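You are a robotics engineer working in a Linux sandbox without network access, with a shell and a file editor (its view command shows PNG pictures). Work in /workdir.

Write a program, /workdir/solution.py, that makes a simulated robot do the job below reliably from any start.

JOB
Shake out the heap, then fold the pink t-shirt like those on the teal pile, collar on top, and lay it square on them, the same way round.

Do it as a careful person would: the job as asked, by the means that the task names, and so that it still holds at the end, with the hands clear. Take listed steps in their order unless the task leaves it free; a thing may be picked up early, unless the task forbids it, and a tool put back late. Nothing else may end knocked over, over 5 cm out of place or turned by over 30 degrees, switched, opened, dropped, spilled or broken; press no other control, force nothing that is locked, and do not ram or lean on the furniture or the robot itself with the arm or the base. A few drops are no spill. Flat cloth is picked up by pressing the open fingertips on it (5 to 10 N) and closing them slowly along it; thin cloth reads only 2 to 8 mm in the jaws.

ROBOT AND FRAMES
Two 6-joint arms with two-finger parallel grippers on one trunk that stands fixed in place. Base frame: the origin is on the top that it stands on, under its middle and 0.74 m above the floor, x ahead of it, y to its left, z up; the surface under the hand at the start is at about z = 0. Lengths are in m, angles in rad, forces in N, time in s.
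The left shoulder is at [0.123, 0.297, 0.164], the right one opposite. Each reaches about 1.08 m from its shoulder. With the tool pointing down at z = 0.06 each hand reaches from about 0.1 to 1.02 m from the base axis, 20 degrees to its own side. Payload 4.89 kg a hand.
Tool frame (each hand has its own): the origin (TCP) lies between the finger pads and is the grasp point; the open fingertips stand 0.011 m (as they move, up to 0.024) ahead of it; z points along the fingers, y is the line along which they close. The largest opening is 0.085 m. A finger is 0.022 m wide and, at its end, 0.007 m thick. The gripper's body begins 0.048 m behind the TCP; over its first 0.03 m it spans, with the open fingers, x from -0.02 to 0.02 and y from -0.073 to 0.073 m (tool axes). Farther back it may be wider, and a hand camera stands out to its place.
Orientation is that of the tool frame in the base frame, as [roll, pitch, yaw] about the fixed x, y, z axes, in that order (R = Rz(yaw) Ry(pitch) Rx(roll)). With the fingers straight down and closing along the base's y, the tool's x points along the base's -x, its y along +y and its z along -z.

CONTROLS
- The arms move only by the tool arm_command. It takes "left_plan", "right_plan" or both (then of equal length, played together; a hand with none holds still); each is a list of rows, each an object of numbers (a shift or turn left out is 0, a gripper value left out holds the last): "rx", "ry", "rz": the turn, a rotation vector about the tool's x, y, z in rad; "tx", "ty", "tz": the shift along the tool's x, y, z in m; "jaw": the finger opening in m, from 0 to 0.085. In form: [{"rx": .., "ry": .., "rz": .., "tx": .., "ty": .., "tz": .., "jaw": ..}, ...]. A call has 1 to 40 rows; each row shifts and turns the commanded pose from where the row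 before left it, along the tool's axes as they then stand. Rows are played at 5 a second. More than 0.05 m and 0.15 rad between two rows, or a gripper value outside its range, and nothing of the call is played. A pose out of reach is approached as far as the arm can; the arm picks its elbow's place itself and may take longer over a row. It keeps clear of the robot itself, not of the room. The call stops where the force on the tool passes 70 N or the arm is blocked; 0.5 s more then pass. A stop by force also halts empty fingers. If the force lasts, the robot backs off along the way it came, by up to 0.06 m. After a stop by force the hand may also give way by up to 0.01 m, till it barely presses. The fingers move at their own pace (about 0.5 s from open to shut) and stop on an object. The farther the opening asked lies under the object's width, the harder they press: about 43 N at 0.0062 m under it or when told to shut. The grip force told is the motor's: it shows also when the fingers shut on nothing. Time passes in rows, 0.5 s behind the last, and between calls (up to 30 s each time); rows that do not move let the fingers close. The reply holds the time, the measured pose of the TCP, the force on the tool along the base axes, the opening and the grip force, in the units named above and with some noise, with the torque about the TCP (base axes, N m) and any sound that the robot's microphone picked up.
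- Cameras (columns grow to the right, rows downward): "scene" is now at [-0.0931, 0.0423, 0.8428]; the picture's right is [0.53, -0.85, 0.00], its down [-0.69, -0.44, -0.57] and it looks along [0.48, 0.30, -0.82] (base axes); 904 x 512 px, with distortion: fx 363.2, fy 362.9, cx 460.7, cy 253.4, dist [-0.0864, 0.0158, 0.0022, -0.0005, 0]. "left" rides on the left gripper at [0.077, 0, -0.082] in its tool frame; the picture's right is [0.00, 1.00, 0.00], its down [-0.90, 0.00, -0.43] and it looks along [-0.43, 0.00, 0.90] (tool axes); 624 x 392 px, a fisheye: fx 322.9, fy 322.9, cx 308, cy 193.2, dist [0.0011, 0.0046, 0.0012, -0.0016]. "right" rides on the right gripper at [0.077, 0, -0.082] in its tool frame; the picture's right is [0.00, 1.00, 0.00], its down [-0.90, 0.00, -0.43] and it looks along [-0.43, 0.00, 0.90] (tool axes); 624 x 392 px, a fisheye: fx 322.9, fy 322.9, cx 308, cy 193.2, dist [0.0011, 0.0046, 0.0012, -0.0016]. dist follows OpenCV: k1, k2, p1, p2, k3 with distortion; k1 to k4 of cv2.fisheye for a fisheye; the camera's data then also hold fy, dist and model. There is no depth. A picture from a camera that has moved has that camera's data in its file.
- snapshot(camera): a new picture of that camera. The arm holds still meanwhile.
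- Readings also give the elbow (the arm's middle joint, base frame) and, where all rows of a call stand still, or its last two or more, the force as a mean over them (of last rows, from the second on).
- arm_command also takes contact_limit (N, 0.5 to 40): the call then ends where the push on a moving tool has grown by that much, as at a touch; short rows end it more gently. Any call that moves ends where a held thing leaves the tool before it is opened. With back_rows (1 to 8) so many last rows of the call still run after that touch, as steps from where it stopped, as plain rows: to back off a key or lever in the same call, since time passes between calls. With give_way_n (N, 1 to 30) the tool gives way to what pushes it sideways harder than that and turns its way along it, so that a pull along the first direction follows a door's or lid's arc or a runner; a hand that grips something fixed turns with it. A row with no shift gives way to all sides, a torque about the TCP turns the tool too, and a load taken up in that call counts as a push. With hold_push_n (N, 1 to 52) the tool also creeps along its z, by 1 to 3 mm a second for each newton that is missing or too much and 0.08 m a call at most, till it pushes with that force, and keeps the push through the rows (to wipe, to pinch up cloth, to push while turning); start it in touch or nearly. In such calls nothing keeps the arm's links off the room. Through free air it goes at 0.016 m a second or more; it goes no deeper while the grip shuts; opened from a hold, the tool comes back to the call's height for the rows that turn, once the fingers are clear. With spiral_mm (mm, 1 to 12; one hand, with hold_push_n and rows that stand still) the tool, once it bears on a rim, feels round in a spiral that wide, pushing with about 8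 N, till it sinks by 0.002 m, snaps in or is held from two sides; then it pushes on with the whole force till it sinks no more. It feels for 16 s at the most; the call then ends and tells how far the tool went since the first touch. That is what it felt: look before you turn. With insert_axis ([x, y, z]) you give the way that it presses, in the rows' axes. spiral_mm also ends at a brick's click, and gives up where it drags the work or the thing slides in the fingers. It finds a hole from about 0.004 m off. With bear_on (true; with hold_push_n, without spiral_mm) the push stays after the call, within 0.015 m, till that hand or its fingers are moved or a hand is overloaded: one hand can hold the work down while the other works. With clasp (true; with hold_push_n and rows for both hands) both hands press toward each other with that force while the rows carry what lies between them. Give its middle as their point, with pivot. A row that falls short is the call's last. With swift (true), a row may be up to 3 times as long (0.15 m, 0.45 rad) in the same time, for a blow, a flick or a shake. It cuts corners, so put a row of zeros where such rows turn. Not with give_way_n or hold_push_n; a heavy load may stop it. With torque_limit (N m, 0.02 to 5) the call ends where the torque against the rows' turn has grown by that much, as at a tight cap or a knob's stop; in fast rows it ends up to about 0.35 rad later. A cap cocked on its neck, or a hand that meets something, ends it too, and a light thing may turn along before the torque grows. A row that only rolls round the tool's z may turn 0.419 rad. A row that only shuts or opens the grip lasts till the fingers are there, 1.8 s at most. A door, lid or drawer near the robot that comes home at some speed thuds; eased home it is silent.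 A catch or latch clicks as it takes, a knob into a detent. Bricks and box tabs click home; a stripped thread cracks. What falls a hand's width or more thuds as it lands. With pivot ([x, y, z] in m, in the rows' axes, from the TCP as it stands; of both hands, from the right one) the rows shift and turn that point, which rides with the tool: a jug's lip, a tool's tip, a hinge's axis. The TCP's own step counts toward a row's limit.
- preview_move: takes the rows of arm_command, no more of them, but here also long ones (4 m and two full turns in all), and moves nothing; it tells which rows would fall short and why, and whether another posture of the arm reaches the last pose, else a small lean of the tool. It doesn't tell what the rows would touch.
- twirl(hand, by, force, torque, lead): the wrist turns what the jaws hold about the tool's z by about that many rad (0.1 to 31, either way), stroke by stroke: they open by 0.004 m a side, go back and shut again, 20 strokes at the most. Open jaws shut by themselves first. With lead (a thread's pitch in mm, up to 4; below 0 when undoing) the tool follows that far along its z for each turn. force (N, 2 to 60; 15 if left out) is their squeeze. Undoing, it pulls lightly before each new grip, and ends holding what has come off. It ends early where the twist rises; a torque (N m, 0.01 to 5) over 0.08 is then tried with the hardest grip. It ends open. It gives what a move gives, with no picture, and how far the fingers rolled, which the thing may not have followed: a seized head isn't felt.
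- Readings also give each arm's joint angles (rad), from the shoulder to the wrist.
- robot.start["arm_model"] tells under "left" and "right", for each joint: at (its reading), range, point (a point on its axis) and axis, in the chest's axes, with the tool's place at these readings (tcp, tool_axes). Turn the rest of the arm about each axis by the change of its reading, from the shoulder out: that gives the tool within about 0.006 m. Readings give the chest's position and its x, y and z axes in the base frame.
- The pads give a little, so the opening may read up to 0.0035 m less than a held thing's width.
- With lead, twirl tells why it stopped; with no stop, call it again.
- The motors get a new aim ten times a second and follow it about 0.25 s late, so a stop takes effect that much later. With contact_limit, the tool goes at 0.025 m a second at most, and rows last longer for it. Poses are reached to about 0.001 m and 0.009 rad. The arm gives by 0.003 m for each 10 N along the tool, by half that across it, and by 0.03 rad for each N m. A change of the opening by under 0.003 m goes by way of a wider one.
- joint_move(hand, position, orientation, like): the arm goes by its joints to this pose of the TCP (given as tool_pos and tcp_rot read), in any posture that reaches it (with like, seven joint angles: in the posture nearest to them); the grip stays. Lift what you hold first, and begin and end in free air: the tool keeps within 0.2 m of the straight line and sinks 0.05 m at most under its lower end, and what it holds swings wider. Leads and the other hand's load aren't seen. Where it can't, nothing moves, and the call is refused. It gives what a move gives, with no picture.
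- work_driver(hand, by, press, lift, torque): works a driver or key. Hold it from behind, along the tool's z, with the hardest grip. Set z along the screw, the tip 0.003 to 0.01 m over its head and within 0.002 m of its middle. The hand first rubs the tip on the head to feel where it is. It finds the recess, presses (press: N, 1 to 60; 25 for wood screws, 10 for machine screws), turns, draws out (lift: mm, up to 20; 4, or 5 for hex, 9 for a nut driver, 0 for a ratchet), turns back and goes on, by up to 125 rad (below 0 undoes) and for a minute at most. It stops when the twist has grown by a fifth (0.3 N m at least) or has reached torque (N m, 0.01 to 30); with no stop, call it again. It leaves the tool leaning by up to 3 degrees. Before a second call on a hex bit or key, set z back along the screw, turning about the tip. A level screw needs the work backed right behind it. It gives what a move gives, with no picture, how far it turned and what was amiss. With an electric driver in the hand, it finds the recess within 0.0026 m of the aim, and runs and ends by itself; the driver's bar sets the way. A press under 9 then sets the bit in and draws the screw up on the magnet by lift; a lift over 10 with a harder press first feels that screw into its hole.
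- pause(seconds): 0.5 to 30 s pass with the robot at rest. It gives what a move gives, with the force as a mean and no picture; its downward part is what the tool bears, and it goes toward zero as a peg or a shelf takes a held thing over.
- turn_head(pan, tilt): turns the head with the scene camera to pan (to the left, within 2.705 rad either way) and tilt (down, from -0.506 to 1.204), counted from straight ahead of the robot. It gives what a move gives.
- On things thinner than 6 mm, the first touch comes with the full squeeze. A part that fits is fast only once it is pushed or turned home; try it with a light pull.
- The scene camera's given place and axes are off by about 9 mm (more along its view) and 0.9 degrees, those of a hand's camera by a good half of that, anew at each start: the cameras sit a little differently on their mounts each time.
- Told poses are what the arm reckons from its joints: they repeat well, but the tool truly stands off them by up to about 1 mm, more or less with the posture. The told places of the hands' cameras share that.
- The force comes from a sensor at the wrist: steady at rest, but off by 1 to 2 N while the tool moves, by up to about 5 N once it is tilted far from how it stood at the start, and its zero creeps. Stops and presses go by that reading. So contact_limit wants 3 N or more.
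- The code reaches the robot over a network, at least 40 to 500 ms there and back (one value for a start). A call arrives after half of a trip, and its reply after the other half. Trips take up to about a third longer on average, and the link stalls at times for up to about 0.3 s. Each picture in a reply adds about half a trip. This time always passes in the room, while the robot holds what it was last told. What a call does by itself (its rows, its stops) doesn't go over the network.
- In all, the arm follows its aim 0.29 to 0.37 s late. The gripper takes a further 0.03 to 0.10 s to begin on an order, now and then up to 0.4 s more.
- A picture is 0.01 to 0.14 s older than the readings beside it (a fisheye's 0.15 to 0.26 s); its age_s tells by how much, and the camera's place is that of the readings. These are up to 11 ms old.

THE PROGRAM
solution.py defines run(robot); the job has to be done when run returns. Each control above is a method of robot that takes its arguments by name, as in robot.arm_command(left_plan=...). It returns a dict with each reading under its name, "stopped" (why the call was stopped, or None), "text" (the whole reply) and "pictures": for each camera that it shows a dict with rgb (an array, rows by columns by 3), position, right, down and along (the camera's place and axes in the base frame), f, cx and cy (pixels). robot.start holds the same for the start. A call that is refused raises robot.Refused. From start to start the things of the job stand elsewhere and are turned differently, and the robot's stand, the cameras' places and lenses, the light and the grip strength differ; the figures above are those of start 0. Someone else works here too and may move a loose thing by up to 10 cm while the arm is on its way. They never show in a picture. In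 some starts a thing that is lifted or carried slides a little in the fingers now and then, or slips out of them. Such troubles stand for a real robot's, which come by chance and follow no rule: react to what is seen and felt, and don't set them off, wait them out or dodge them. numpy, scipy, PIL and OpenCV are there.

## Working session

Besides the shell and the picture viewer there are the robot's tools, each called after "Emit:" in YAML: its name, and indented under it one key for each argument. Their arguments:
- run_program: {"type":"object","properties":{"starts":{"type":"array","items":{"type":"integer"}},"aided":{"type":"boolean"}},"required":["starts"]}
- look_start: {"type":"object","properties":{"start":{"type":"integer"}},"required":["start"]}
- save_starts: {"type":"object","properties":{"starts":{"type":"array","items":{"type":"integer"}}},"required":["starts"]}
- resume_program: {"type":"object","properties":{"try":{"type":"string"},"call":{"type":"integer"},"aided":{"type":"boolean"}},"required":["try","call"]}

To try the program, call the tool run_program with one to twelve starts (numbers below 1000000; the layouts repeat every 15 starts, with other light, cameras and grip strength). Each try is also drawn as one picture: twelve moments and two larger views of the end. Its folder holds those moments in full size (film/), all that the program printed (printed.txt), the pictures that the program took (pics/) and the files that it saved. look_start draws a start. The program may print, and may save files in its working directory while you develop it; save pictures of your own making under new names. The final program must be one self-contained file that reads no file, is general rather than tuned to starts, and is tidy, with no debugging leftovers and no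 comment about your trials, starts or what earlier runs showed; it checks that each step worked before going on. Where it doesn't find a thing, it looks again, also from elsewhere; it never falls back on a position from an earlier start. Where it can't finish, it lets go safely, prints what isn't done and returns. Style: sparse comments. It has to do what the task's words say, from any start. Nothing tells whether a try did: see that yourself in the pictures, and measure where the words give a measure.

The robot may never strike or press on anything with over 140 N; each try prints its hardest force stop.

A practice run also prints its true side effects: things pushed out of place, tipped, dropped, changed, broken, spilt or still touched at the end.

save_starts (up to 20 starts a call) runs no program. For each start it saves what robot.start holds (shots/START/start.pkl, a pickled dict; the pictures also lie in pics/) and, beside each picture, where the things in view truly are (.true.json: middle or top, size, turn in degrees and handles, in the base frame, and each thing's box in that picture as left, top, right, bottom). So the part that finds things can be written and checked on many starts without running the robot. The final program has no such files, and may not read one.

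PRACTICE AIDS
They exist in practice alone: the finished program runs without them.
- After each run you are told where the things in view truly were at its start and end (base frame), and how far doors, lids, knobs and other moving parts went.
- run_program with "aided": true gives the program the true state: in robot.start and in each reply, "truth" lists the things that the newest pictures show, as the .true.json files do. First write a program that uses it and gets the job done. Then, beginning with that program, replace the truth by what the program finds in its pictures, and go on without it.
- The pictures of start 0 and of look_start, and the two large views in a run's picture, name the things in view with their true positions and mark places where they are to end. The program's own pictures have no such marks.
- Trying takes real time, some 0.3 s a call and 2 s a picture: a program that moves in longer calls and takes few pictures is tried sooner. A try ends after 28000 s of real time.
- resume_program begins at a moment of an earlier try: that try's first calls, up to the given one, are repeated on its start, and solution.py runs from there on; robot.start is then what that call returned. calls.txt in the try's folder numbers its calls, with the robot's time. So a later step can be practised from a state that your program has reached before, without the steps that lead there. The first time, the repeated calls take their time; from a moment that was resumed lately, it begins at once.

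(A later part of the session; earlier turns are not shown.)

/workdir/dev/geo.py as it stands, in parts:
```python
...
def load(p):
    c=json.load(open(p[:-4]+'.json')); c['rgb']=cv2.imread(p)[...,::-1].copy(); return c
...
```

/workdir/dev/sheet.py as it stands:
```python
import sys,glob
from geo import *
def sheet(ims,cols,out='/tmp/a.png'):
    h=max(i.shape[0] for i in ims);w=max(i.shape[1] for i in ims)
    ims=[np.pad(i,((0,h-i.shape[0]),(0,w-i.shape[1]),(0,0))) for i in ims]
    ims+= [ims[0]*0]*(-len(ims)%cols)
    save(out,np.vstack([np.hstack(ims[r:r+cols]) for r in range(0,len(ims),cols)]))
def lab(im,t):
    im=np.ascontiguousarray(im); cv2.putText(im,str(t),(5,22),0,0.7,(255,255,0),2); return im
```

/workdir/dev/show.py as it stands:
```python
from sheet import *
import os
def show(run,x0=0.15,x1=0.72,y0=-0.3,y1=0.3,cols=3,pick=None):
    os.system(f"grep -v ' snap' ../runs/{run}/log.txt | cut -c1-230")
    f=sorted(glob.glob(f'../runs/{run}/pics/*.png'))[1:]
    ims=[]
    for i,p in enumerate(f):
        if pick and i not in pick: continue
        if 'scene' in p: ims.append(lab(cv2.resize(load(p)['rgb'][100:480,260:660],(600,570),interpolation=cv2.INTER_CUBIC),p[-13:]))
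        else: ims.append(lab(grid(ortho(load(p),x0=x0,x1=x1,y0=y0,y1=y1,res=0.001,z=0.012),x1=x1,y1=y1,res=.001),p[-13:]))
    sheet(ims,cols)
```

```bash
cd /workdir/dev; python3 -c "
from show import *
show('010_start6',cols=3)" | uniq
```

```text
[1] go t=176.0 real=2 stop=None pics=[] l:[0.33, 0.1, 0.251] F[0.3, 0.5, 0.2] g0.0847 r:[0.521, -0.099, 0.25] F[0.2, 0.1, -0.2] g0.0851
[2] go t=178.1 real=3 stop=None pics=[] l:[0.352, -0.028, 0.15] F[0.1, 0.3, 0.1] g0.05 r:[0.497, -0.04, 0.141] F[0.3, 0.1, 0.2] g0.0503
     >> ['left hand out of reach, approached as far as the arm can: row 5 (row 5: the arm would meet the other arm; short by 0.027 m and 0.017 rad)', 'right hand out of reach, approached as far as the arm can: row 5 (row 5: the ar
[3] pinch t=180.7 real=4 stop=None pics=[] l:[0.352, -0.028, 0.139] F[0.2, 0.6, 0.1] g0.0 r:[0.497, -0.04, 0.128] F[0.1, 0.1, 0.5] g0.0
[4] go t=181.9 real=5 stop=None pics=[] l:[0.352, -0.029, 0.13] F[0.7, 0.4, -0.1] g0.0 r:[0.496, -0.038, 0.121] F[0.3, 0.1, 0.0] g0.0
     >> ['left hand out of reach, approached as far as the arm can: row 1 (row 1: the arm would meet the other arm; short by 0.023 m and 0.0 rad)', 'right hand out of reach, approached as far as the arm can: row 1 (row 1: the arm 
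   truth {'centre': [0.431, -0.022, 0.01], 'top_z': 0.032, 'own_corners': [[0.552, -0.181, 0.002], [0.385, -0.222, 0.005], [0.367, 0.066, 0.001], [0.399, 0.061, 0.001]], 'lies_open': 0.51, 'neck': [0.4, 0.166, 0.002]}
[6] go t=183.8 real=8 stop=None pics=[] l:[0.352, -0.014, 0.114] F[0.6, 0.3, -0.2] g0.0 r:[0.495, -0.03, 0.115] F[0.4, 0.0, 0.0] g0.0
     >> ['right hand out of reach, approached as far as the arm can: row 1 (row 1: the arm would meet the other arm; short by 0.016 m and 0.0 rad)']
   truth {'centre': [0.431, -0.022, 0.01], 'top_z': 0.032, 'own_corners': [[0.552, -0.181, 0.002], [0.385, -0.222, 0.005], [0.367, 0.066, 0.001], [0.399, 0.061, 0.001]], 'lies_open': 0.51, 'neck': [0.4, 0.166, 0.002]}
[8] go t=185.8 real=10 stop=None pics=[] l:[0.352, -0.021, 0.098] F[0.4, 0.6, 0.4] g0.022 r:[0.496, -0.033, 0.086] F[0.1, 0.4, 0.4] g0.022
     >> ['left hand out of reach, approached as far as the arm can: row 2 (row 2: the arm would meet the other arm; short by 0.015 m and 0.0 rad)']
[9] go t=188.8 real=11 stop=None pics=[] l:[0.33, 0.1, 0.25] F[0.6, 0.2, -0.3] g0.022 r:[0.519, -0.15, 0.251] F[0.3, 0.0, -0.3] g0.022
[10] go t=192.2 real=13 stop=None pics=[] l:[0.42, 0.2, 0.4] F[0.4, 0.4, -0.7] g0.0851 r:[0.42, -0.28, 0.4] F[0.3, 0.5, -0.5] g0.0851
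   truth {'centre': [0.431, -0.022, 0.01], 'top_z': 0.032, 'own_corners': [[0.552, -0.181, 0.002], [0.385, -0.222, 0.005], [0.367, 0.066, 0.001], [0.399, 0.061, 0.001]], 'lies_open': 0.51, 'neck': [0.4, 0.166, 0.002]}
```

View /tmp/a.png

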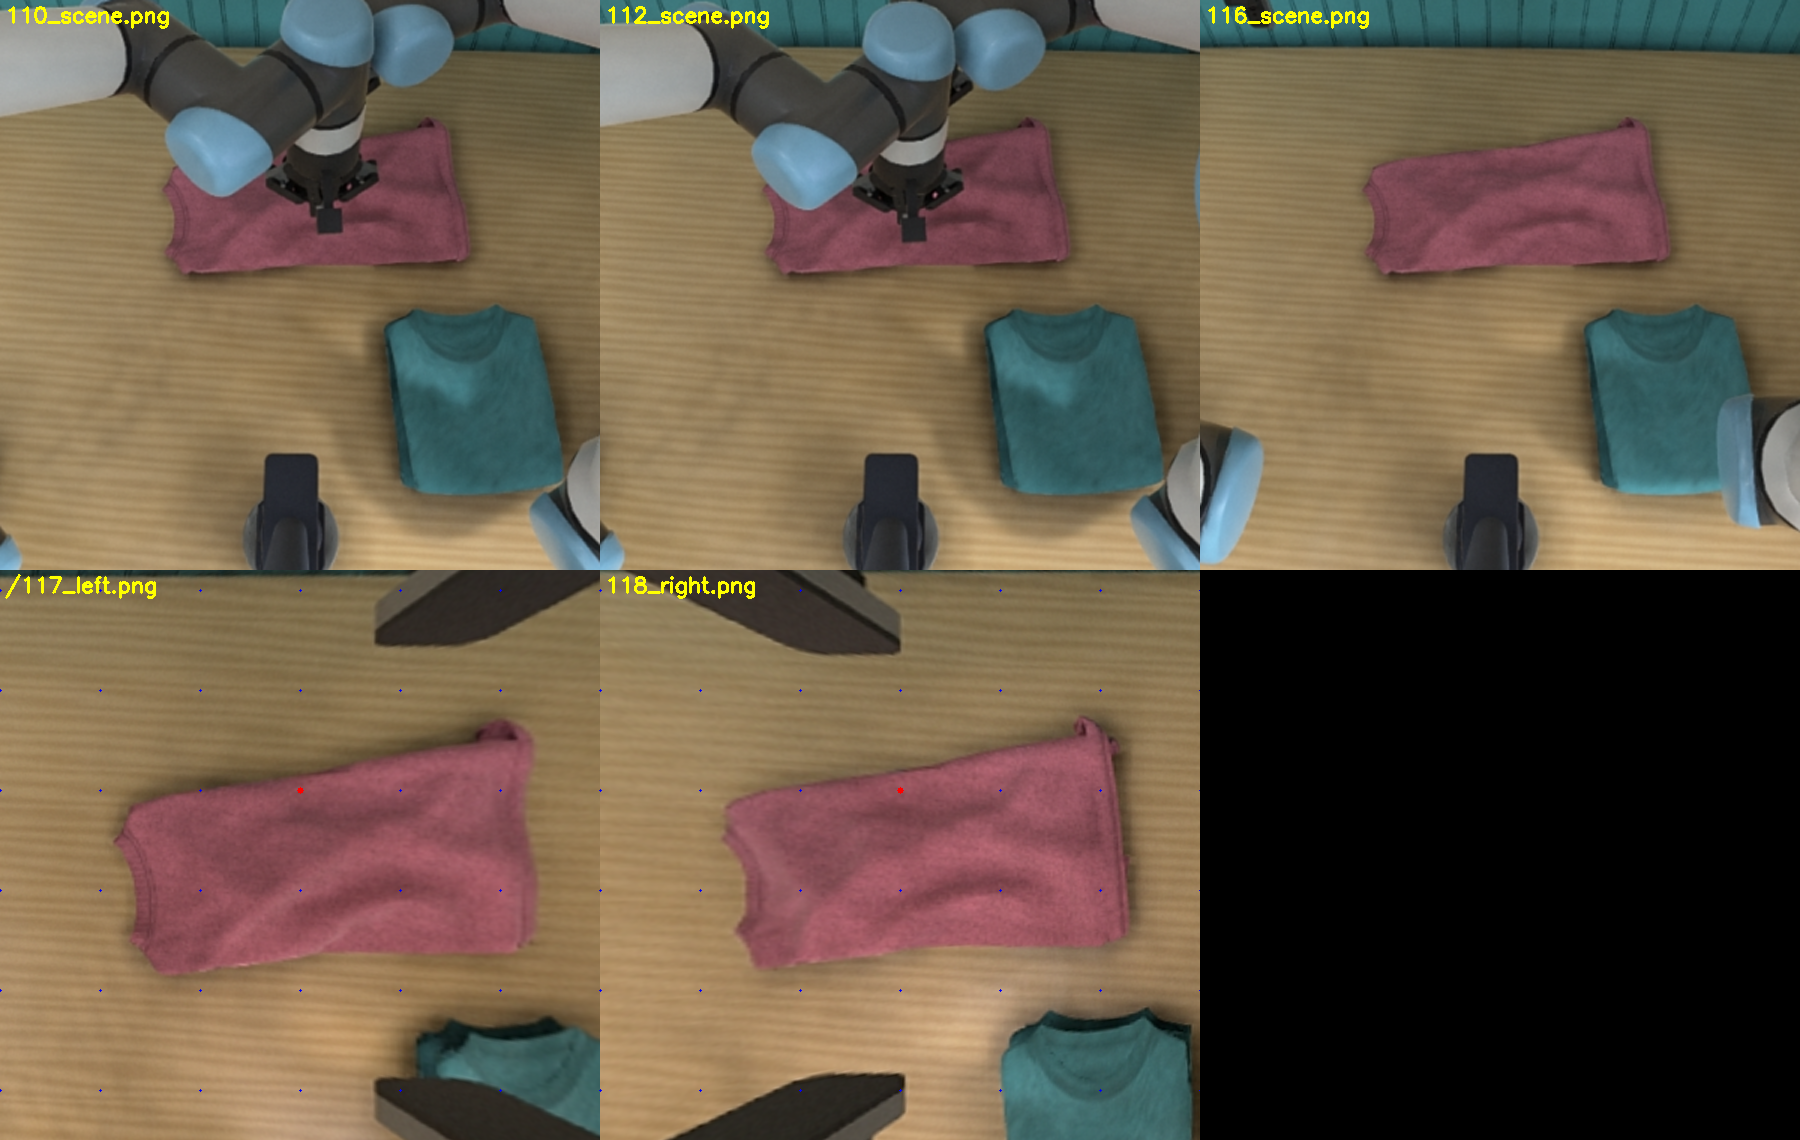

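```bash
cd /workdir/dev; ls -la; cat geo.py; cat sheet.py; cat show.py; cat base0.py
```

```text
total 68
drwxr-xr-x 2 agent agent 4096 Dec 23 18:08 .
drwxr-xr-x 7 agent agent 4096 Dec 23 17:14 ..
-rw-r--r-- 1 agent agent 4860 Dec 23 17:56 base0.py
-rw-r--r-- 1 agent agent  580 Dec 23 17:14 e1.py
-rw-r--r-- 1 agent agent 1443 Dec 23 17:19 e2.py
-rw-r--r-- 1 agent agent 1220 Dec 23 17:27 e3.py
-rw-r--r-- 1 agent agent 2541 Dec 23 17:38 e4.py
-rw-r--r-- 1 agent agent  786 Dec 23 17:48 e5.py
-rw-r--r-- 1 agent agent  282 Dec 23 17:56 e6.py
-rw-r--r-- 1 agent agent 1044 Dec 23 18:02 e7.py
-rw-r--r-- 1 agent agent  464 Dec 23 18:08 e8.py
-rw-r--r-- 1 agent agent 1622 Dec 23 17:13 geo.py
-rw-r--r-- 1 agent agent 2130 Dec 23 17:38 kin.py
-rw-r--r-- 1 agent agent  444 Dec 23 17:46 sheet.py
-rw-r--r-- 1 agent agent  581 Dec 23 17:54 show.py
-rw-r--r-- 1 agent agent  816 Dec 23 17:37 t.py
import numpy as np, cv2, json, pickle
def project(cam, pts):
    pts=np.asarray(pts,float)
    d=pts-np.asarray(cam['position'])
    x,y,z=d@np.asarray(cam['right']),d@np.asarray(cam['down']),d@np.asarray(cam['along'])
    k=cam['dist']
    if cam['model']=='fisheye':
        r=np.hypot(x,y)+1e-12; t=np.arctan2(r,z); t2=t*t
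        s=t*(1+t2*(k[0]+t2*(k[1]+t2*(k[2]+t2*k[3]))))/r
        u,v=x*s,y*s; ok=t<1.15
    else:
        zz=np.maximum(z,1e-6); a,b=x/zz,y/zz; r2=a*a+b*b
        ok=(z>0.02)&(r2<2.6); r2=np.minimum(r2,3)
        g=1+r2*(k[0]+r2*(k[1]+r2*k[4]))
        u=a*g+2*k[2]*a*b+k[3]*(r2+2*a*a); v=b*g+k[2]*(r2+2*b*b)+2*k[3]*a*b
    u=np.where(ok,cam['f']*u+cam['cx'],-1e4); v=np.where(ok,cam['fy']*v+cam['cy'],-1e4)
    return np.stack([u,v],-1)
def load(p):
    c=json.load(open(p[:-4]+'.json')); c['rgb']=cv2.imread(p)[...,::-1].copy(); return c
def ortho(cam,x0=-0.3,x1=1.1,y0=-1.1,y1=1.1,res=0.002,z=0.0):
    xs=np.arange(x1,x0,-res); ys=np.arange(y1,y0,-res)
    P=np.stack([*np.meshgrid(xs,ys,indexing='ij'),np.full((len(xs),len(ys)),z)],-1)
    uv=project(cam,P).astype(np.float32)
    return cv2.remap(cam['rgb'],uv[...,0],uv[...,1],cv2.INTER_CUBIC)
def grid(im,x1=1.1,y1=1.1,res=0.002,step=0.1):
    im=im.copy()
    for x in np.arange(-1,1.5,step):
        for y in np.arange(-1.5,1.5,step):
            p=(int(round((y1-y)/res)),int(round((x1-x)/res)))
            big=abs(x/0.5-round(x/0.5))<1e-3 and abs(y/0.5-round(y/0.5))<1e-3
            cv2.circle(im,p,3 if big else 1,(255,0,0) if big else (0,0,255),-1)
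    return im
def save(p,rgb): cv2.imwrite(p,np.ascontiguousarray(rgb[...,::-1]))
import sys,glob
from geo import *
def sheet(ims,cols,out='/tmp/a.png'):
    h=max(i.shape[0] for i in ims);w=max(i.shape[1] for i in ims)
    ims=[np.pad(i,((0,h-i.shape[0]),(0,w-i.shape[1]),(0,0))) for i in ims]
    ims+= [ims[0]*0]*(-len(ims)%cols)
    save(out,np.vstack([np.hstack(ims[r:r+cols]) for r in range(0,len(ims),cols)]))
def lab(im,t):
    im=np.ascontiguousarray(im); cv2.putText(im,str(t),(5,22),0,0.7,(255,255,0),2); return im
from sheet import *
import os
def show(run,x0=0.15,x1=0.72,y0=-0.3,y1=0.3,cols=3,pick=None):
    os.system(f"grep -v ' snap' ../runs/{run}/log.txt | cut -c1-230")
    f=sorted(glob.glob(f'../runs/{run}/pics/*.png'))[1:]
    ims=[]
    for i,p in enumerate(f):
        if pick and i not in pick: continue
        if 'scene' in p: ims.append(lab(cv2.resize(load(p)['rgb'][100:480,260:660],(600,570),interpolation=cv2.INTER_CUBIC),p[-13:]))
        else: ims.append(lab(grid(ortho(load(p),x0=x0,x1=x1,y0=y0,y1=y1,res=0.001,z=0.012),x1=x1,y1=y1,res=.001),p[-13:]))
    sheet(ims,cols)
import time, json
import numpy as np, cv2
from scipy.spatial.transform import Rotation as Rot

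LOG=open('log.txt','w')
SIDES=('left','right')
def down(yaw=0.0, tilt=0.0, roll=0.0):
    """Tool pointing down, camera looking toward heading yaw; tilt leans the fingers toward that heading."""
    return (Rot.from_euler('z',yaw)*Rot.from_euler('y',-tilt)*Rot.from_euler('x',roll)*Rot.from_euler('y',np.pi)).as_matrix()
class Bot:
    def __init__(s,robot):
        s.r=robot; s.last=robot.start; s.t0=time.time(); s.n=0
    def take(s,rep,tag=''):
        s.last=rep; s.n+=1
        print(f"[{s.n}] {tag} t={rep['clock']:.1f} real={time.time()-s.t0:.0f} stop={rep['stopped']} pics={list(rep.get('pictures',{}))}",
              *[f"{a[0]}:{np.round(rep[a+'_tool_pos'],3).tolist()} F{np.round(rep[a+'_force'],1).tolist()} g{rep[a+'_finger_gap']}" for a in SIDES if a+'_tool_pos' in rep],flush=True,file=LOG)
        extra=[l for l in rep['text'].split('\n') if not l.startswith(('clock','left_','right_','chest','head','left joints','right joints','pictures','taken'))] if 'text' in rep else []
        if extra: print('     >>',extra,file=LOG,flush=True)
        return rep
    def pose(s,a):
        return np.array(s.last[a+'_tool_pos']),Rot.from_euler('xyz',s.last[a+'_tcp_rot']).as_matrix()
    def rows(s,a,poses):
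        p,R=s.pose(a); out=[]
        for q,Q,j in poses:
            t=R.T@(q-p); r=Rot.from_matrix(R.T@Q).as_rotvec()
            row=dict(zip(('tx','ty','tz','rx','ry','rz'),map(float,[*t,*r])))
            if j is not None: row['jaw']=float(j)
            out.append(row); p,R=q,Q
        return out
    def go(s,step=0.045,turn=0.14,tag='go',**kw):
        ways={a:kw.pop(a) for a in SIDES if a in kw}
        ways={a:(w if isinstance(w,list) else [w]) for a,w in ways.items()}
        cur={a:s.pose(a) for a in ways}; poses={a:[] for a in ways}
        for k in range(max(map(len,ways.values()))):
            seg={};n=1
            for a,w in ways.items():
                q,Q,j=(list(w[min(k,len(w)-1)])+[None,None])[:3]
                p,R=cur[a]; q=p if q is None else np.array(q,float); Q=R if Q is None else Q
                rv=Rot.from_matrix(R.T@Q).as_rotvec(); seg[a]=(p,R,q,rv,j); cur[a]=(q,Q)
                n=max(n,int(np.ceil(np.linalg.norm(q-p)/step)),int(np.ceil(np.linalg.norm(rv)/turn)))
            for a,(p,R,q,rv,j) in seg.items():
                poses[a]+=[(p+(q-p)*i/n,R@Rot.from_rotvec(rv*i/n).as_matrix(),j) for i in range(1,n+1)]
        rows={a:s.rows(a,poses[a]) for a in ways}; N=len(next(iter(rows.values())))
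        for i in range(0,N,40):
            rep=s.take(s.r.arm_command(**{a+'_plan':rows[a][i:i+40] for a in ways},**kw),tag)
            if rep['stopped']: break
        return rep
    def snap(s,c):
        rep=s.r.snapshot(camera=c); s.take({**s.last,**rep},'snap '+c); s.truth(rep); return rep['pictures'][c]
    def head(s,pan,tilt):
        rep=s.r.turn_head(pan=pan,tilt=tilt); s.take({**s.last,**rep},'head'); return rep
    def truth(s,rep):
        if 'truth' in rep:
            T=rep['truth']
            for t in T:
                if 'pink' in t['name']: print('   truth',{k:v for k,v in t.items() if k not in ('name','corners','box')},file=LOG,flush=True)
    def shirt(s,rep=None):
        T=(rep or s.last)['truth']
        return next(t for t in T if 'pink' in t['name'])
    def pinch(s,sides,gap=0.03,push=7):
        rows=[{'jaw':gap}]*2+[{'jaw':float(g),'rz':0.012*(-1)**i} for i,g in enumerate([gap*.75,gap*.5,gap*.25,0,0,0])]
        return s.take(s.r.arm_command(**{a+'_plan':rows for a in sides},hold_push_n=push),'pinch')
def tip(g,R): return np.array(g,float)-0.02*R[:,2]
def look(b):
    b.go(left=([0.42,0.20,0.40],down(-np.pi/2),0.085),right=([0.42,-0.28,0.40],down(np.pi/2),0.085))
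    b.snap('scene'); b.snap('left'); b.snap('right')
def lean(R,d,ang):
    """wrist leans toward horizontal direction d"""
    return Rot.from_rotvec(np.cross([0,0,1.0],[d[0],d[1],0])*ang).as_matrix()@R
def ridge_fold(b,pts,Rs,out,h,drag,end_lean,gap=0.03,z0=0.009,zend=0.012,back=None):
    out=np.array([*out,0.0]); U=np.array([0,0,1.0]); back=h if back is None else back
    G={a:np.array([*pts[a],z0]) for a in pts}
    b.go(**{a:[(tip(G[a]+0.1*U,Rs[a]),Rs[a],gap),(tip(G[a],Rs[a]),)] for a in pts})
    b.pinch(list(pts),gap=gap)
    b.go(**{a:[(tip(G[a]+0.04*U-0.01*out,Rs[a]),),(tip(G[a]+h*U-back*out,Rs[a]),)] for a in pts})
    b.snap('scene')
    E={a:G[a]+out*drag+(zend-z0)*U for a in pts}; RE={a:lean(Rs[a],out,end_lean) for a in pts}
    b.go(**{a:[(tip(E[a]+0.04*U-0.065*out,Rs[a]),),(tip(E[a],RE[a]),RE[a])] for a in pts},step=0.03)
    b.snap('scene')
    b.go(**{a:[(tip(E[a]+0.002*out,RE[a]),None,0.022),(tip(E[a]+0.004*out,RE[a]),),(tip(E[a]+0.006*out,RE[a]),),(tip(E[a]+0.035*out+0.004*U,RE[a]),),(tip(E[a]+0.045*out+0.07*U,RE[a]),)] for a in pts},step=0.02)
```

```bash
cd /workdir/dev; cat kin.py; ls ../runs; ls ../shots/0 ../shots/0/pics
```

```text
import numpy as np
from scipy.spatial.transform import Rotation as Rot
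UP=np.array([0,0,1.0])
def unit(v):
    v=np.asarray(v,float); return v/(np.linalg.norm(v,axis=-1,keepdims=True)+1e-12)
def dot(a,b): return np.sum(a*b,axis=-1)
class Arm:
    def __init__(s,model,chest):
        pt=np.array(model['point'])+chest; tcp=np.array(model['tcp'])+chest
        s.base=pt[0]; s.m=np.sign(s.base[1]); n=np.array(model['axis'][1])
        s.sh=abs((pt[1]-pt[0])@n); s.off=abs((pt[5]-pt[0])@n)
        s.l1=np.linalg.norm(np.cross(pt[3]-pt[1],n)); s.l2=np.linalg.norm(np.cross(pt[4]-pt[3],n))
        a=np.array(model['axis'][5]); s.l3=abs((pt[6]-pt[5])@a); s.l4=np.linalg.norm(np.cross(tcp-pt[5],a))
        s.range=np.array(model['range'])[[0,1,3,4,5,6]]
    def solve(s,p,R):
        z,y,x=R[...,2],R[...,1],R[...,0]
        W=p-s.l4*z; d=W-s.base; r=np.hypot(d[...,0],d[...,1])
        phi=np.arctan2(d[...,1],d[...,0])+s.m*np.arcsin(np.minimum(s.off/r,1))
        h=np.stack([np.cos(phi),np.sin(phi),0*phi],-1); n=np.cross(UP,h)
        a=unit(np.cross(z,n)); P=W-s.l3*a
        u,v=dot(P-s.base,h),P[...,2]-s.base[2]; D=np.hypot(u,v)
        q2=np.arccos(np.clip((D*D-s.l1**2-s.l2**2)/(2*s.l1*s.l2),-1,1))
        q1=np.arctan2(u,v)-np.arctan2(s.l2*np.sin(q2),s.l1+s.l2*np.cos(q2))
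        q=np.stack([-s.m*phi,q1,q2,q1+q2+np.arctan2(a[...,2],dot(a,h)),np.arccos(np.clip(-s.m*dot(z,n),-1,1)),
                    s.m*np.arctan2(dot(np.cross(a,x),z),-dot(a,x))],-1)
        i=-s.m*n; B=s.base+0*h
        E=B+s.l1*(h*np.sin(q1)[...,None]+UP*np.cos(q1)[...,None]); F=P-s.off*i
        def line(a,b,k,r): return [(a+(b-a)*t,r) for t in np.linspace(0,1,k)]
        balls=(line(B-0.12*UP,B+0.02*UP,3,0.065)+line(B+0.07*i,B+0.155*i,2,0.068)+line(B+s.sh*i,E+s.sh*i,6,0.052)[1:-1]
           +line(E+0.155*i,E+0.08*i,2,0.066)+[(E+0.015*i,0.056)]+line(E,F,7,0.045)[1:-1]+line(F-0.02*i,P,3,0.046)+line(P-0.03*a,W,2,0.046)
           +line(W-0.02*z,p-0.09*z,4,0.046)+[(p-0.05*z+0.035*y,0.028),(p-0.05*z-0.035*y,0.028),(p,0.02),(p+0.08*x-0.088*z,0.024)])
        return q,D,np.stack([b[0] for b in balls],-2),np.array([b[1] for b in balls])
002_start1
003_start0
004_start0
004_start4
004_start6
005_start6
006_start6
007_start6
008_start6
009_start6
010_start6
../shots/0:
pics
start.pkl

../shots/0/pics:
000_left.json
000_left.png
000_left.true.json
000_right.json
000_right.png
000_right.true.json
000_scene.json
000_scene.png
000_scene.true.json
```

```bash
cd /workdir/dev; for i in 2 3 4 5 6 7 8; do echo "--- e$i"; cat e$i.py; done; cat ../runs/010_start6/calls.txt | tail -30
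```

```text
--- e2
def run(robot):
    b=Bot(robot)
    t=b.shirt(robot.start); c=np.array(t['centre']); oc=np.array(t['own_corners'])
    def inward(p,d):
        v=(c-p)[:2]; v/=np.linalg.norm(v); return p[:2]+v*d, np.arctan2(v[1],v[0])
    pr,yr=inward(oc[2],0.015); pl,yl=inward(oc[3],0.012)
    b.go(left=([pl[0],pl[1],0.25],down(0),0.035),right=([pr[0],pr[1]-0.15,0.2],down(np.pi/2,0.5),0.035))
    b.go(left=([pl[0],pl[1],0.03],down(0),0.035))
    b.pinch(['left'])
    b.go(left=([pl[0],pl[1],0.06],))
    b.go(right=[([pr[0],pr[1]-0.03,0.08],),([pr[0],pr[1]-0.005,0.03],)])
    b.pinch(['right'])
    b.go(left=[([0.33,0.42,0.25],),([0.42,0.33,0.56],down(0))],right=[([0.42,0.15,0.25],),([0.42,-0.08,0.56],down(0))])
    b.head(0.1,0.7); b.snap('scene')
    for w in (0.46,0.5,0.53):
        b.go(left=([0.42,0.125+w/2,0.56],),right=([0.42,0.125-w/2,0.56],))
    b.snap('scene')
    rows=[]
    for k in range(2): rows+=[{'tz':-0.10},{},{'tz':0.10},{}]
    b.take(robot.arm_command(left_plan=rows,right_plan=rows,swift=True),'shake')
    b.snap('scene')
    w=0.51
    pts=[(0.16+0.06,0.50),(0.22,0.42),(0.40,0.2),(0.60,0.04)]
    b.go(left=[([x,0.125+w/2,z],) for x,z in pts],right=[([x,0.125-w/2,z],) for x,z in pts])
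    b.go(left=(None,None,0.04),right=(None,None,0.04))
    b.go(left=[([0.58,0.38,0.15],),([0.45,0.36,0.38],)],right=[([0.58,-0.13,0.15],),([0.45,-0.36,0.38],)])
    b.head(0.1,1.05); b.snap('scene'); b.snap('left'); b.snap('right')
--- e3
def run(robot):
    b=Bot(robot)
    t=b.shirt(robot.start); oc=np.array(t['own_corners'])
    A,B=oc[0,:2],oc[1,:2]
    if A[1]<B[1]: A,B=B,A
    e=(A-B)/np.linalg.norm(A-B); n=np.array([e[1],-e[0]])
    pl=A-e*0.02+n*0.015; pr=B+e*0.02+n*0.015
    RL=down(-np.pi/2); RR=down(np.pi/2)
    b.go(left=[([*pl,0.25],RL,0.035),([*pl,0.028],)],right=[([*pr,0.25],RR,0.035),([*pr,0.028],)])
    b.pinch(['left','right'])
    b.go(left=[([0.42,pl[1]-0.05,0.2],),([0.45,0.26,0.55],)],right=[([0.42,pr[1]-0.05,0.2],),([0.45,0.0,0.55],)])
    b.head(0.1,0.8); b.snap('scene')
    w=0.265
    def both(pts,**k): return b.go(left=[([x,0.15+w/2,z],) for x,z in pts],right=[([x,0.15-w/2,z],) for x,z in pts],**k)
    both([(0.45,0.55)])
    both([(0.45,0.65),(0.45,0.65),(0.45,0.53),(0.45,0.53),(0.45,0.65),(0.45,0.65),(0.45,0.53),(0.45,0.53)],step=0.14,swift=True,tag='shake')
    b.snap('scene')
    both([(0.17+0.06,0.55),(0.22,0.42),(0.42,0.2),(0.60,0.035)])
    b.go(left=(None,None,0.04),right=(None,None,0.04))
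    b.go(left=[([0.58,0.28,0.15],),([0.42,0.30,0.40],down(-np.pi/2),0.085)],right=[([0.58,0.02,0.15],),([0.42,-0.10,0.40],down(np.pi/2),0.085)])
    b.head(0.2,1.05); b.snap('scene'); b.snap('left'); b.snap('right')
--- e4
def tip(g,R): return np.array(g,float)-0.02*R[:,2]
def fold_side(b,sgn,t0,t1):
    b.snap('scene'); t=b.shirt(); oc=np.array(t['own_corners'])[:,:2]; neck=np.array(t['neck'][:2])
    if not hasattr(b,'frame'):
        o=(oc[0]+oc[1])/2; a=unit(neck-o); l=np.array([a[1],-a[0]]); b.frame=o,a,l
    o,a,l=b.frame
    sl=max(oc[2:],key=lambda p:sgn*(p-o)@l); sb=max(sgn*(sl-o)@l,0.175)-0.02; sa=0.315
    yaw=np.arctan2(l[1],l[0])
    ways={}
    for hand,(ga,gb) in dict(left=(sa,sb),right=(0.025,0.135)).items():
        r=gb-0.085; w=[]
        for f in np.linspace(0,1,7):
            R=down(yaw,t0+(t1-t0)*f); th=np.pi*f
            g=o+a*ga+sgn*l*(0.085+r*np.cos(th)+0.008*f)
            w.append((tip([*g,0.011*abs(np.sin(t0))+0.005+0.85*r*np.sin(th)+0.012*f],R),R))
        ways[hand]=w
    b.go(**{h:[(w[0][0]+[0,0,0.1],w[0][1],0.03),(w[0][0],)] for h,w in ways.items()})
    b.pinch(SIDES,gap=0.03)
    b.go(**{h:w[1:] for h,w in ways.items()},step=0.02)
    b.snap('scene')
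    b.go(**{h:[(w[-1][0]+[0,0,0.001],None,0.025),(w[-1][0]+[0,0,0.002],),(w[-1][0],),(w[-1][0]-0.06*w[-1][1][:,2],)] for h,w in ways.items()},step=0.03)
    look(b)
def look(b):
    b.go(left=([0.42,0.30,0.40],down(-np.pi/2),0.085),right=([0.42,-0.28,0.40],down(np.pi/2),0.085))
    b.snap('scene'); b.snap('left'); b.snap('right')
def run(robot):
    b=Bot(robot)
    pl=[0.59,0.283];pr=[0.578,0.02]
    b.go(left=[([*pl,0.2],down(0),0.03),([*pl,0.03],)],right=[([*pr,0.2],down(0),0.03),([*pr,0.03],)])
    b.pinch(SIDES,gap=0.03)
    def both(pts,w=0.265,**k):
        L=[];R=[]
        for x,y,z,yaw in pts:
            e=np.array([-np.sin(yaw),np.cos(yaw),0])*w/2
            L.append((np.array([x,y,z])+e,down(yaw)));R.append((np.array([x,y,z])-e,down(yaw)))
        return b.go(left=L,right=R,**k)
    both([(0.5,0.12,0.25,0),(0.40,0.0,0.52,0)])
    b.head(0,0.85); b.snap('scene')
    both([(0.46,0,0.52,0)]*2+[(0.34,0,0.52,0)]*2+[(0.46,0,0.52,0)]*2+[(0.34,0,0.52,0)]*2+[(0.46,0,0.52,0)]*2+[(0.40,0,0.52,0)]*4,step=0.14,swift=True,tag='shake')
    b.snap('scene')
    h=-np.pi/2
    both([(0.42,0.05,0.50,h/3),(0.43,0.1,0.48,2*h/3),(0.44,0.19,0.46,h)])
    b.snap('scene')
    both([(0.44,0.15,0.38,h),(0.44,-0.04,0.18,h),(0.44,-0.2,0.035,h)])
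    p={a:b.pose(a)[0] for a in SIDES}
    b.go(**{a:[(p[a]+[0,0,0.001],None,0.03),(p[a],),(p[a]+[0,0,0.001],),(p[a]+[0,0,0.1],)] for a in SIDES})
    b.go(left=([0.5,0.15,0.3],down(-1)),right=([0.42,-0.28,0.3],down(0)))
    b.head(0,1.05)
    look(b)
    fold_side(b,1,0.0,0.5)
    fold_side(b,-1,0.45,-0.8)
--- e5
def run(robot):
    b=Bot(robot)
    yaw=0.1; l=np.array([np.cos(yaw),np.sin(yaw)])
    ways={}
    for hand,(g0,d) in dict(left=((0.265,0.075),0.10),right=((0.305,-0.195),0.085)).items():
        w=[]
        for f in np.linspace(0,1,7):
            R=down(yaw,-0.1-0.8*f); th=np.pi*f
            g=np.array(g0)+l*d*(1-np.cos(th))/2
            w.append((tip([*g,0.009+0.45*d*np.sin(th)+0.014*f],R),R))
        ways[hand]=w
    b.go(**{h:[(w[0][0]+[0,0,0.1],w[0][1],0.03),(w[0][0],)] for h,w in ways.items()})
    b.pinch(SIDES,gap=0.03)
    b.go(**{h:w[1:] for h,w in ways.items()},step=0.03)
    b.snap('scene')
    b.go(**{h:[(w[-1][0]+[0.002,0,0],None,0.02),(w[-1][0]+[0.004,0,0],),(w[-1][0]+[0.03,0,0],),(w[-1][0]+[0.05,0,0.05],)] for h,w in ways.items()},step=0.015)
    look(b)
--- e6
def run(robot):
    b=Bot(robot)
    Rs=dict(left=down(-np.pi/2),right=down(np.pi/2))
    ridge_fold(b,dict(left=(0.508,0.125),right=(0.523,-0.19)),Rs,(1,0),0.17,0.01,0.4)
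    look(b)
    ridge_fold(b,dict(left=(0.347,0.125),right=(0.362,-0.19)),Rs,(-1,0),0.15,0.0,0.0)
    look(b)
--- e7
def run(robot):
    b=Bot(robot)
    Rs=dict(left=down(-np.pi/2),right=down(np.pi/2))
    tests=[(0.53,0.08,0.03,7,4),(0.45,0.08,0.03,12,4),(0.37,0.08,0.03,12,1),(0.33,0.03,0.03,4,4),(0.41,0.03,0.05,7,6),(0.49,0.03,0.02,7,2),(0.55,0.03,0.03,10,8),(0.45,0.12,0.03,20,4)]
    for x,y,gap,push,n in tests:
        G=dict(left=np.array([x,y,0.009]),right=np.array([x,y-0.2,0.009]))
        b.go(**{a:[(tip(G[a]+[0,0,0.03],Rs[a]),Rs[a],gap),(tip(G[a],Rs[a]),)] for a in G})
        rows=[{'jaw':gap}]*2+[{'jaw':float(g),'rz':0.012*(-1)**i} for i,g in enumerate(list(np.linspace(gap,0,n+1)[1:])+[0,0,0])]
        b.take(robot.arm_command(left_plan=rows,right_plan=rows,hold_push_n=push),f'PINCH {gap} {push} {n}')
        b.go(**{a:(tip(G[a]+[0,0,0.03],Rs[a]),) for a in G},tag='LIFT')
        b.go(**{a:[(tip(G[a]-[0,0,0.003],Rs[a]),),(tip(G[a]-[0,0,0.004],Rs[a]),None,gap/2),(tip(G[a]-[0,0,0.005],Rs[a]),None,gap+0.005),(tip(G[a]-[0,0,0.004],Rs[a]),),(tip(G[a]-[0,0,0.005],Rs[a]),),(tip(G[a]+[0,0,0.03],Rs[a]),)] for a in G},step=0.02)
    look(b)
--- e8
def run(robot):
    b=Bot(robot)
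    for t in robot.start['truth']:
        if 'teal' in t['name']: print(t,file=LOG)
    b.go(left=([0.33,0.1,0.25],down(0)),right=([0.52,-0.1,0.25],down(2.9)))
    Rs=dict(left=down(0.08),right=down(np.pi+0.08))
    ridge_fold(b,dict(left=(0.355,-0.048),right=(0.495,-0.036)),Rs,(0.08,-1),0.245,0.0,0.0,gap=0.05,z0=0.014,zend=0.02,back=0.2)
    b.go(left=([0.33,0.1,0.25],down(0)),right=([0.52,-0.15,0.25],down(2.0)))
    look(b)
59 145.8 s snapshot
60 148.8 s arm_command
61 151.6 s arm_command
62 152.0 s snapshot
63 152.7 s snapshot
64 153.3 s snapshot
65 156.5 s arm_command
66 159.2 s arm_command
67 161.2 s arm_command
68 161.6 s snapshot
69 164.4 s arm_command
70 164.9 s snapshot
71 167.9 s arm_command
72 170.6 s arm_command
73 171.0 s snapshot
74 171.7 s snapshot
75 172.3 s snapshot
76 176.0 s arm_command
77 178.1 s arm_command
78 180.7 s arm_command
79 181.9 s arm_command
80 182.3 s snapshot
81 183.8 s arm_command
82 184.2 s snapshot
83 185.8 s arm_command
84 188.8 s arm_command
85 192.2 s arm_command
86 192.7 s snapshot
87 193.3 s snapshot
88 193.9 s snapshot
```

View /workdir/start0/pics/000_scene.png

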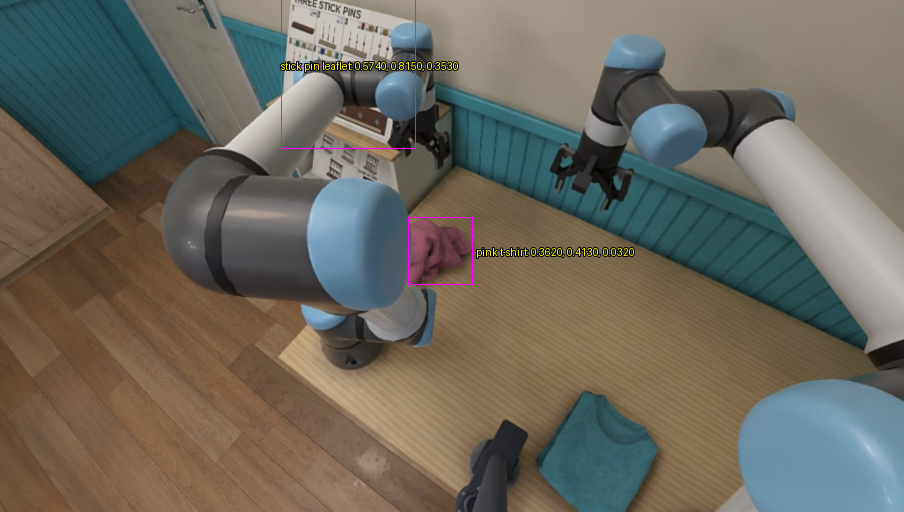

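```bash
cd /workdir/dev; cut -c1-700 ../runs/010_start6/log.txt | head -20; python3 -c "
import pickle,numpy as np
s=pickle.load(open('../shots/6/start.pkl','rb'))
print(s.keys())
for a in ('left','right'):
    m=s['arm_model'][a]
    for k,v in m.items(): print(a,k,np.round(v,3).tolist() if not isinstance(v,str) else v)
"
```

```text
[1] go t=176.0 real=2 stop=None pics=[] l:[0.33, 0.1, 0.251] F[0.3, 0.5, 0.2] g0.0847 r:[0.521, -0.099, 0.25] F[0.2, 0.1, -0.2] g0.0851
[2] go t=178.1 real=3 stop=None pics=[] l:[0.352, -0.028, 0.15] F[0.1, 0.3, 0.1] g0.05 r:[0.497, -0.04, 0.141] F[0.3, 0.1, 0.2] g0.0503
     >> ['left hand out of reach, approached as far as the arm can: row 5 (row 5: the arm would meet the other arm; short by 0.027 m and 0.017 rad)', 'right hand out of reach, approached as far as the arm can: row 5 (row 5: the arm would meet the other arm; short by 0.008 m and 0.017 rad)']
[3] pinch t=180.7 real=4 stop=None pics=[] l:[0.352, -0.028, 0.139] F[0.2, 0.6, 0.1] g0.0 r:[0.497, -0.04, 0.128] F[0.1, 0.1, 0.5] g0.0
[4] go t=181.9 real=5 stop=None pics=[] l:[0.352, -0.029, 0.13] F[0.7, 0.4, -0.1] g0.0 r:[0.496, -0.038, 0.121] F[0.3, 0.1, 0.0] g0.0
     >> ['left hand out of reach, approached as far as the arm can: row 1 (row 1: the arm would meet the other arm; short by 0.023 m and 0.0 rad)', 'right hand out of reach, approached as far as the arm can: row 1 (row 1: the arm would meet the other arm; short by 0.02 m and 0.0 rad)']
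[5] snap scene t=181.9 real=7 stop=None pics=['scene'] l:[0.352, -0.029, 0.13] F[0.7, 0.4, -0.1] g0.0 r:[0.496, -0.038, 0.121] F[0.3, 0.1, 0.0] g0.0
   truth {'centre': [0.431, -0.022, 0.01], 'top_z': 0.032, 'own_corners': [[0.552, -0.181, 0.002], [0.385, -0.222, 0.005], [0.367, 0.066, 0.001], [0.399, 0.061, 0.001]], 'lies_open': 0.51, 'neck': [0.4, 0.166, 0.002]}
[6] go t=183.8 real=8 stop=None pics=[] l:[0.352, -0.014, 0.114] F[0.6, 0.3, -0.2] g0.0 r:[0.495, -0.03, 0.115] F[0.4, 0.0, 0.0] g0.0
     >> ['right hand out of reach, approached as far as the arm can: row 1 (row 1: the arm would meet the other arm; short by 0.016 m and 0.0 rad)']
[7] snap scene t=183.8 real=9 stop=None pics=['scene'] l:[0.352, -0.014, 0.114] F[0.6, 0.3, -0.2] g0.0 r:[0.495, -0.03, 0.115] F[0.4, 0.0, 0.0] g0.0
   truth {'centre': [0.431, -0.022, 0.01], 'top_z': 0.032, 'own_corners': [[0.552, -0.181, 0.002], [0.385, -0.222, 0.005], [0.367, 0.066, 0.001], [0.399, 0.061, 0.001]], 'lies_open': 0.51, 'neck': [0.4, 0.166, 0.002]}
[8] go t=185.8 real=10 stop=None pics=[] l:[0.352, -0.021, 0.098] F[0.4, 0.6, 0.4] g0.022 r:[0.496, -0.033, 0.086] F[0.1, 0.4, 0.4] g0.022
     >> ['left hand out of reach, approached as far as the arm can: row 2 (row 2: the arm would meet the other arm; short by 0.015 m and 0.0 rad)']
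[9] go t=188.8 real=11 stop=None pics=[] l:[0.33, 0.1, 0.25] F[0.6, 0.2, -0.3] g0.022 r:[0.519, -0.15, 0.251] F[0.3, 0.0, -0.3] g0.022
[10] go t=192.2 real=13 stop=None pics=[] l:[0.42, 0.2, 0.4] F[0.4, 0.4, -0.7] g0.0851 r:[0.42, -0.28, 0.4] F[0.3, 0.5, -0.5] g0.0851
[11] snap scene t=192.2 real=14 stop=None pics=['scene'] l:[0.42, 0.2, 0.4] F[0.4, 0.4, -0.7] g0.0851 r:[0.42, -0.28, 0.4] F[0.3, 0.5, -0.5] g0.0851
   truth {'centre': [0.431, -0.022, 0.01], 'top_z': 0.032, 'own_corners': [[0.552, -0.181, 0.002], [0.385, -0.222, 0.005], [0.367, 0.066, 0.001], [0.399, 0.061, 0.001]], 'lies_open': 0.51, 'neck': [0.4, 0.166, 0.002]}
[12] snap left t=192.2 real=15 stop=None pics=['left'] l:[0.42, 0.2, 0.4] F[0.4, 0.4, -0.7] g0.0851 r:[0.42, -0.28, 0.4] F[0.3, 0.5, -0.5] g0.0851
   truth {'centre': [0.431, -0.022, 0.01], 'top_z': 0.032, 'own_corners': [[0.552, -0.181, 0.002], [0.385, -0.222, 0.005], [0.367, 0.066, 0.001], [0.399, 0.061, 0.001]], 'lies_open': 0.51, 'neck': [0.4, 0.166, 0.002]}
dict_keys(['stopped', 'text', 'clock', 'left_tool_pos', 'left_tcp_rot', 'left_force', 'left_torque', 'left_finger_gap', 'left_grasp_force', 'left_joint angles', 'left_elbow', 'right_tool_pos', 'right_tcp_rot', 'right_force', 'right_torque', 'right_finger_gap', 'right_grasp_force', 'right_joint angles', 'right_elbow', 'chest position', 'chest axes', 'head pan, tilt', 'pictures', 'arm_model'])
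left at [-0.834, -0.43, 0.0, 1.897, 1.468, 1.571, -0.834]
left range [[-2.967, 2.967], [-1.658, 1.955], [0.0, 0.0], [0.035, 2.862], [-1.152, 4.765], [-2.967, 2.967], [-3.054, 3.054]]
left point [[0.06, 0.42, 0.0], [0.162, 0.327, 0.0], [0.162, 0.327, 0.0], [-0.054, 0.284, 0.386], [0.208, 0.573, 0.427], [0.302, 0.488, 0.427], [0.369, 0.562, 0.327]]
left axis [[0.0, 0.0, -1.0], [-0.741, 0.672, 0.0], [0.0, 0.0, 0.0], [-0.741, 0.672, 0.0], [0.741, -0.672, 0.0], [0.672, 0.741, 0.001], [-0.0, -0.001, 1.0]]Traceback (most recent call last):
  File "<string>", line 7, in <module>
    for k,v in m.items(): print(a,k,np.round(v,3).tolist() if not isinstance(v,str) else v)
                                    ~~~~~~~~^^^^^
    return _wrapfunc(a, 'round', decimals=decimals, out=out)
    return _wrapit(obj, method, *args, **kwds)
    result = getattr(arr, method)(*args, **kwds)
numpy._core._exceptions._UFuncOutputCastingError: Cannot cast ufunc 'multiply' output from dtype('float64') to dtype('bool') with casting rule 'same_kind'
```

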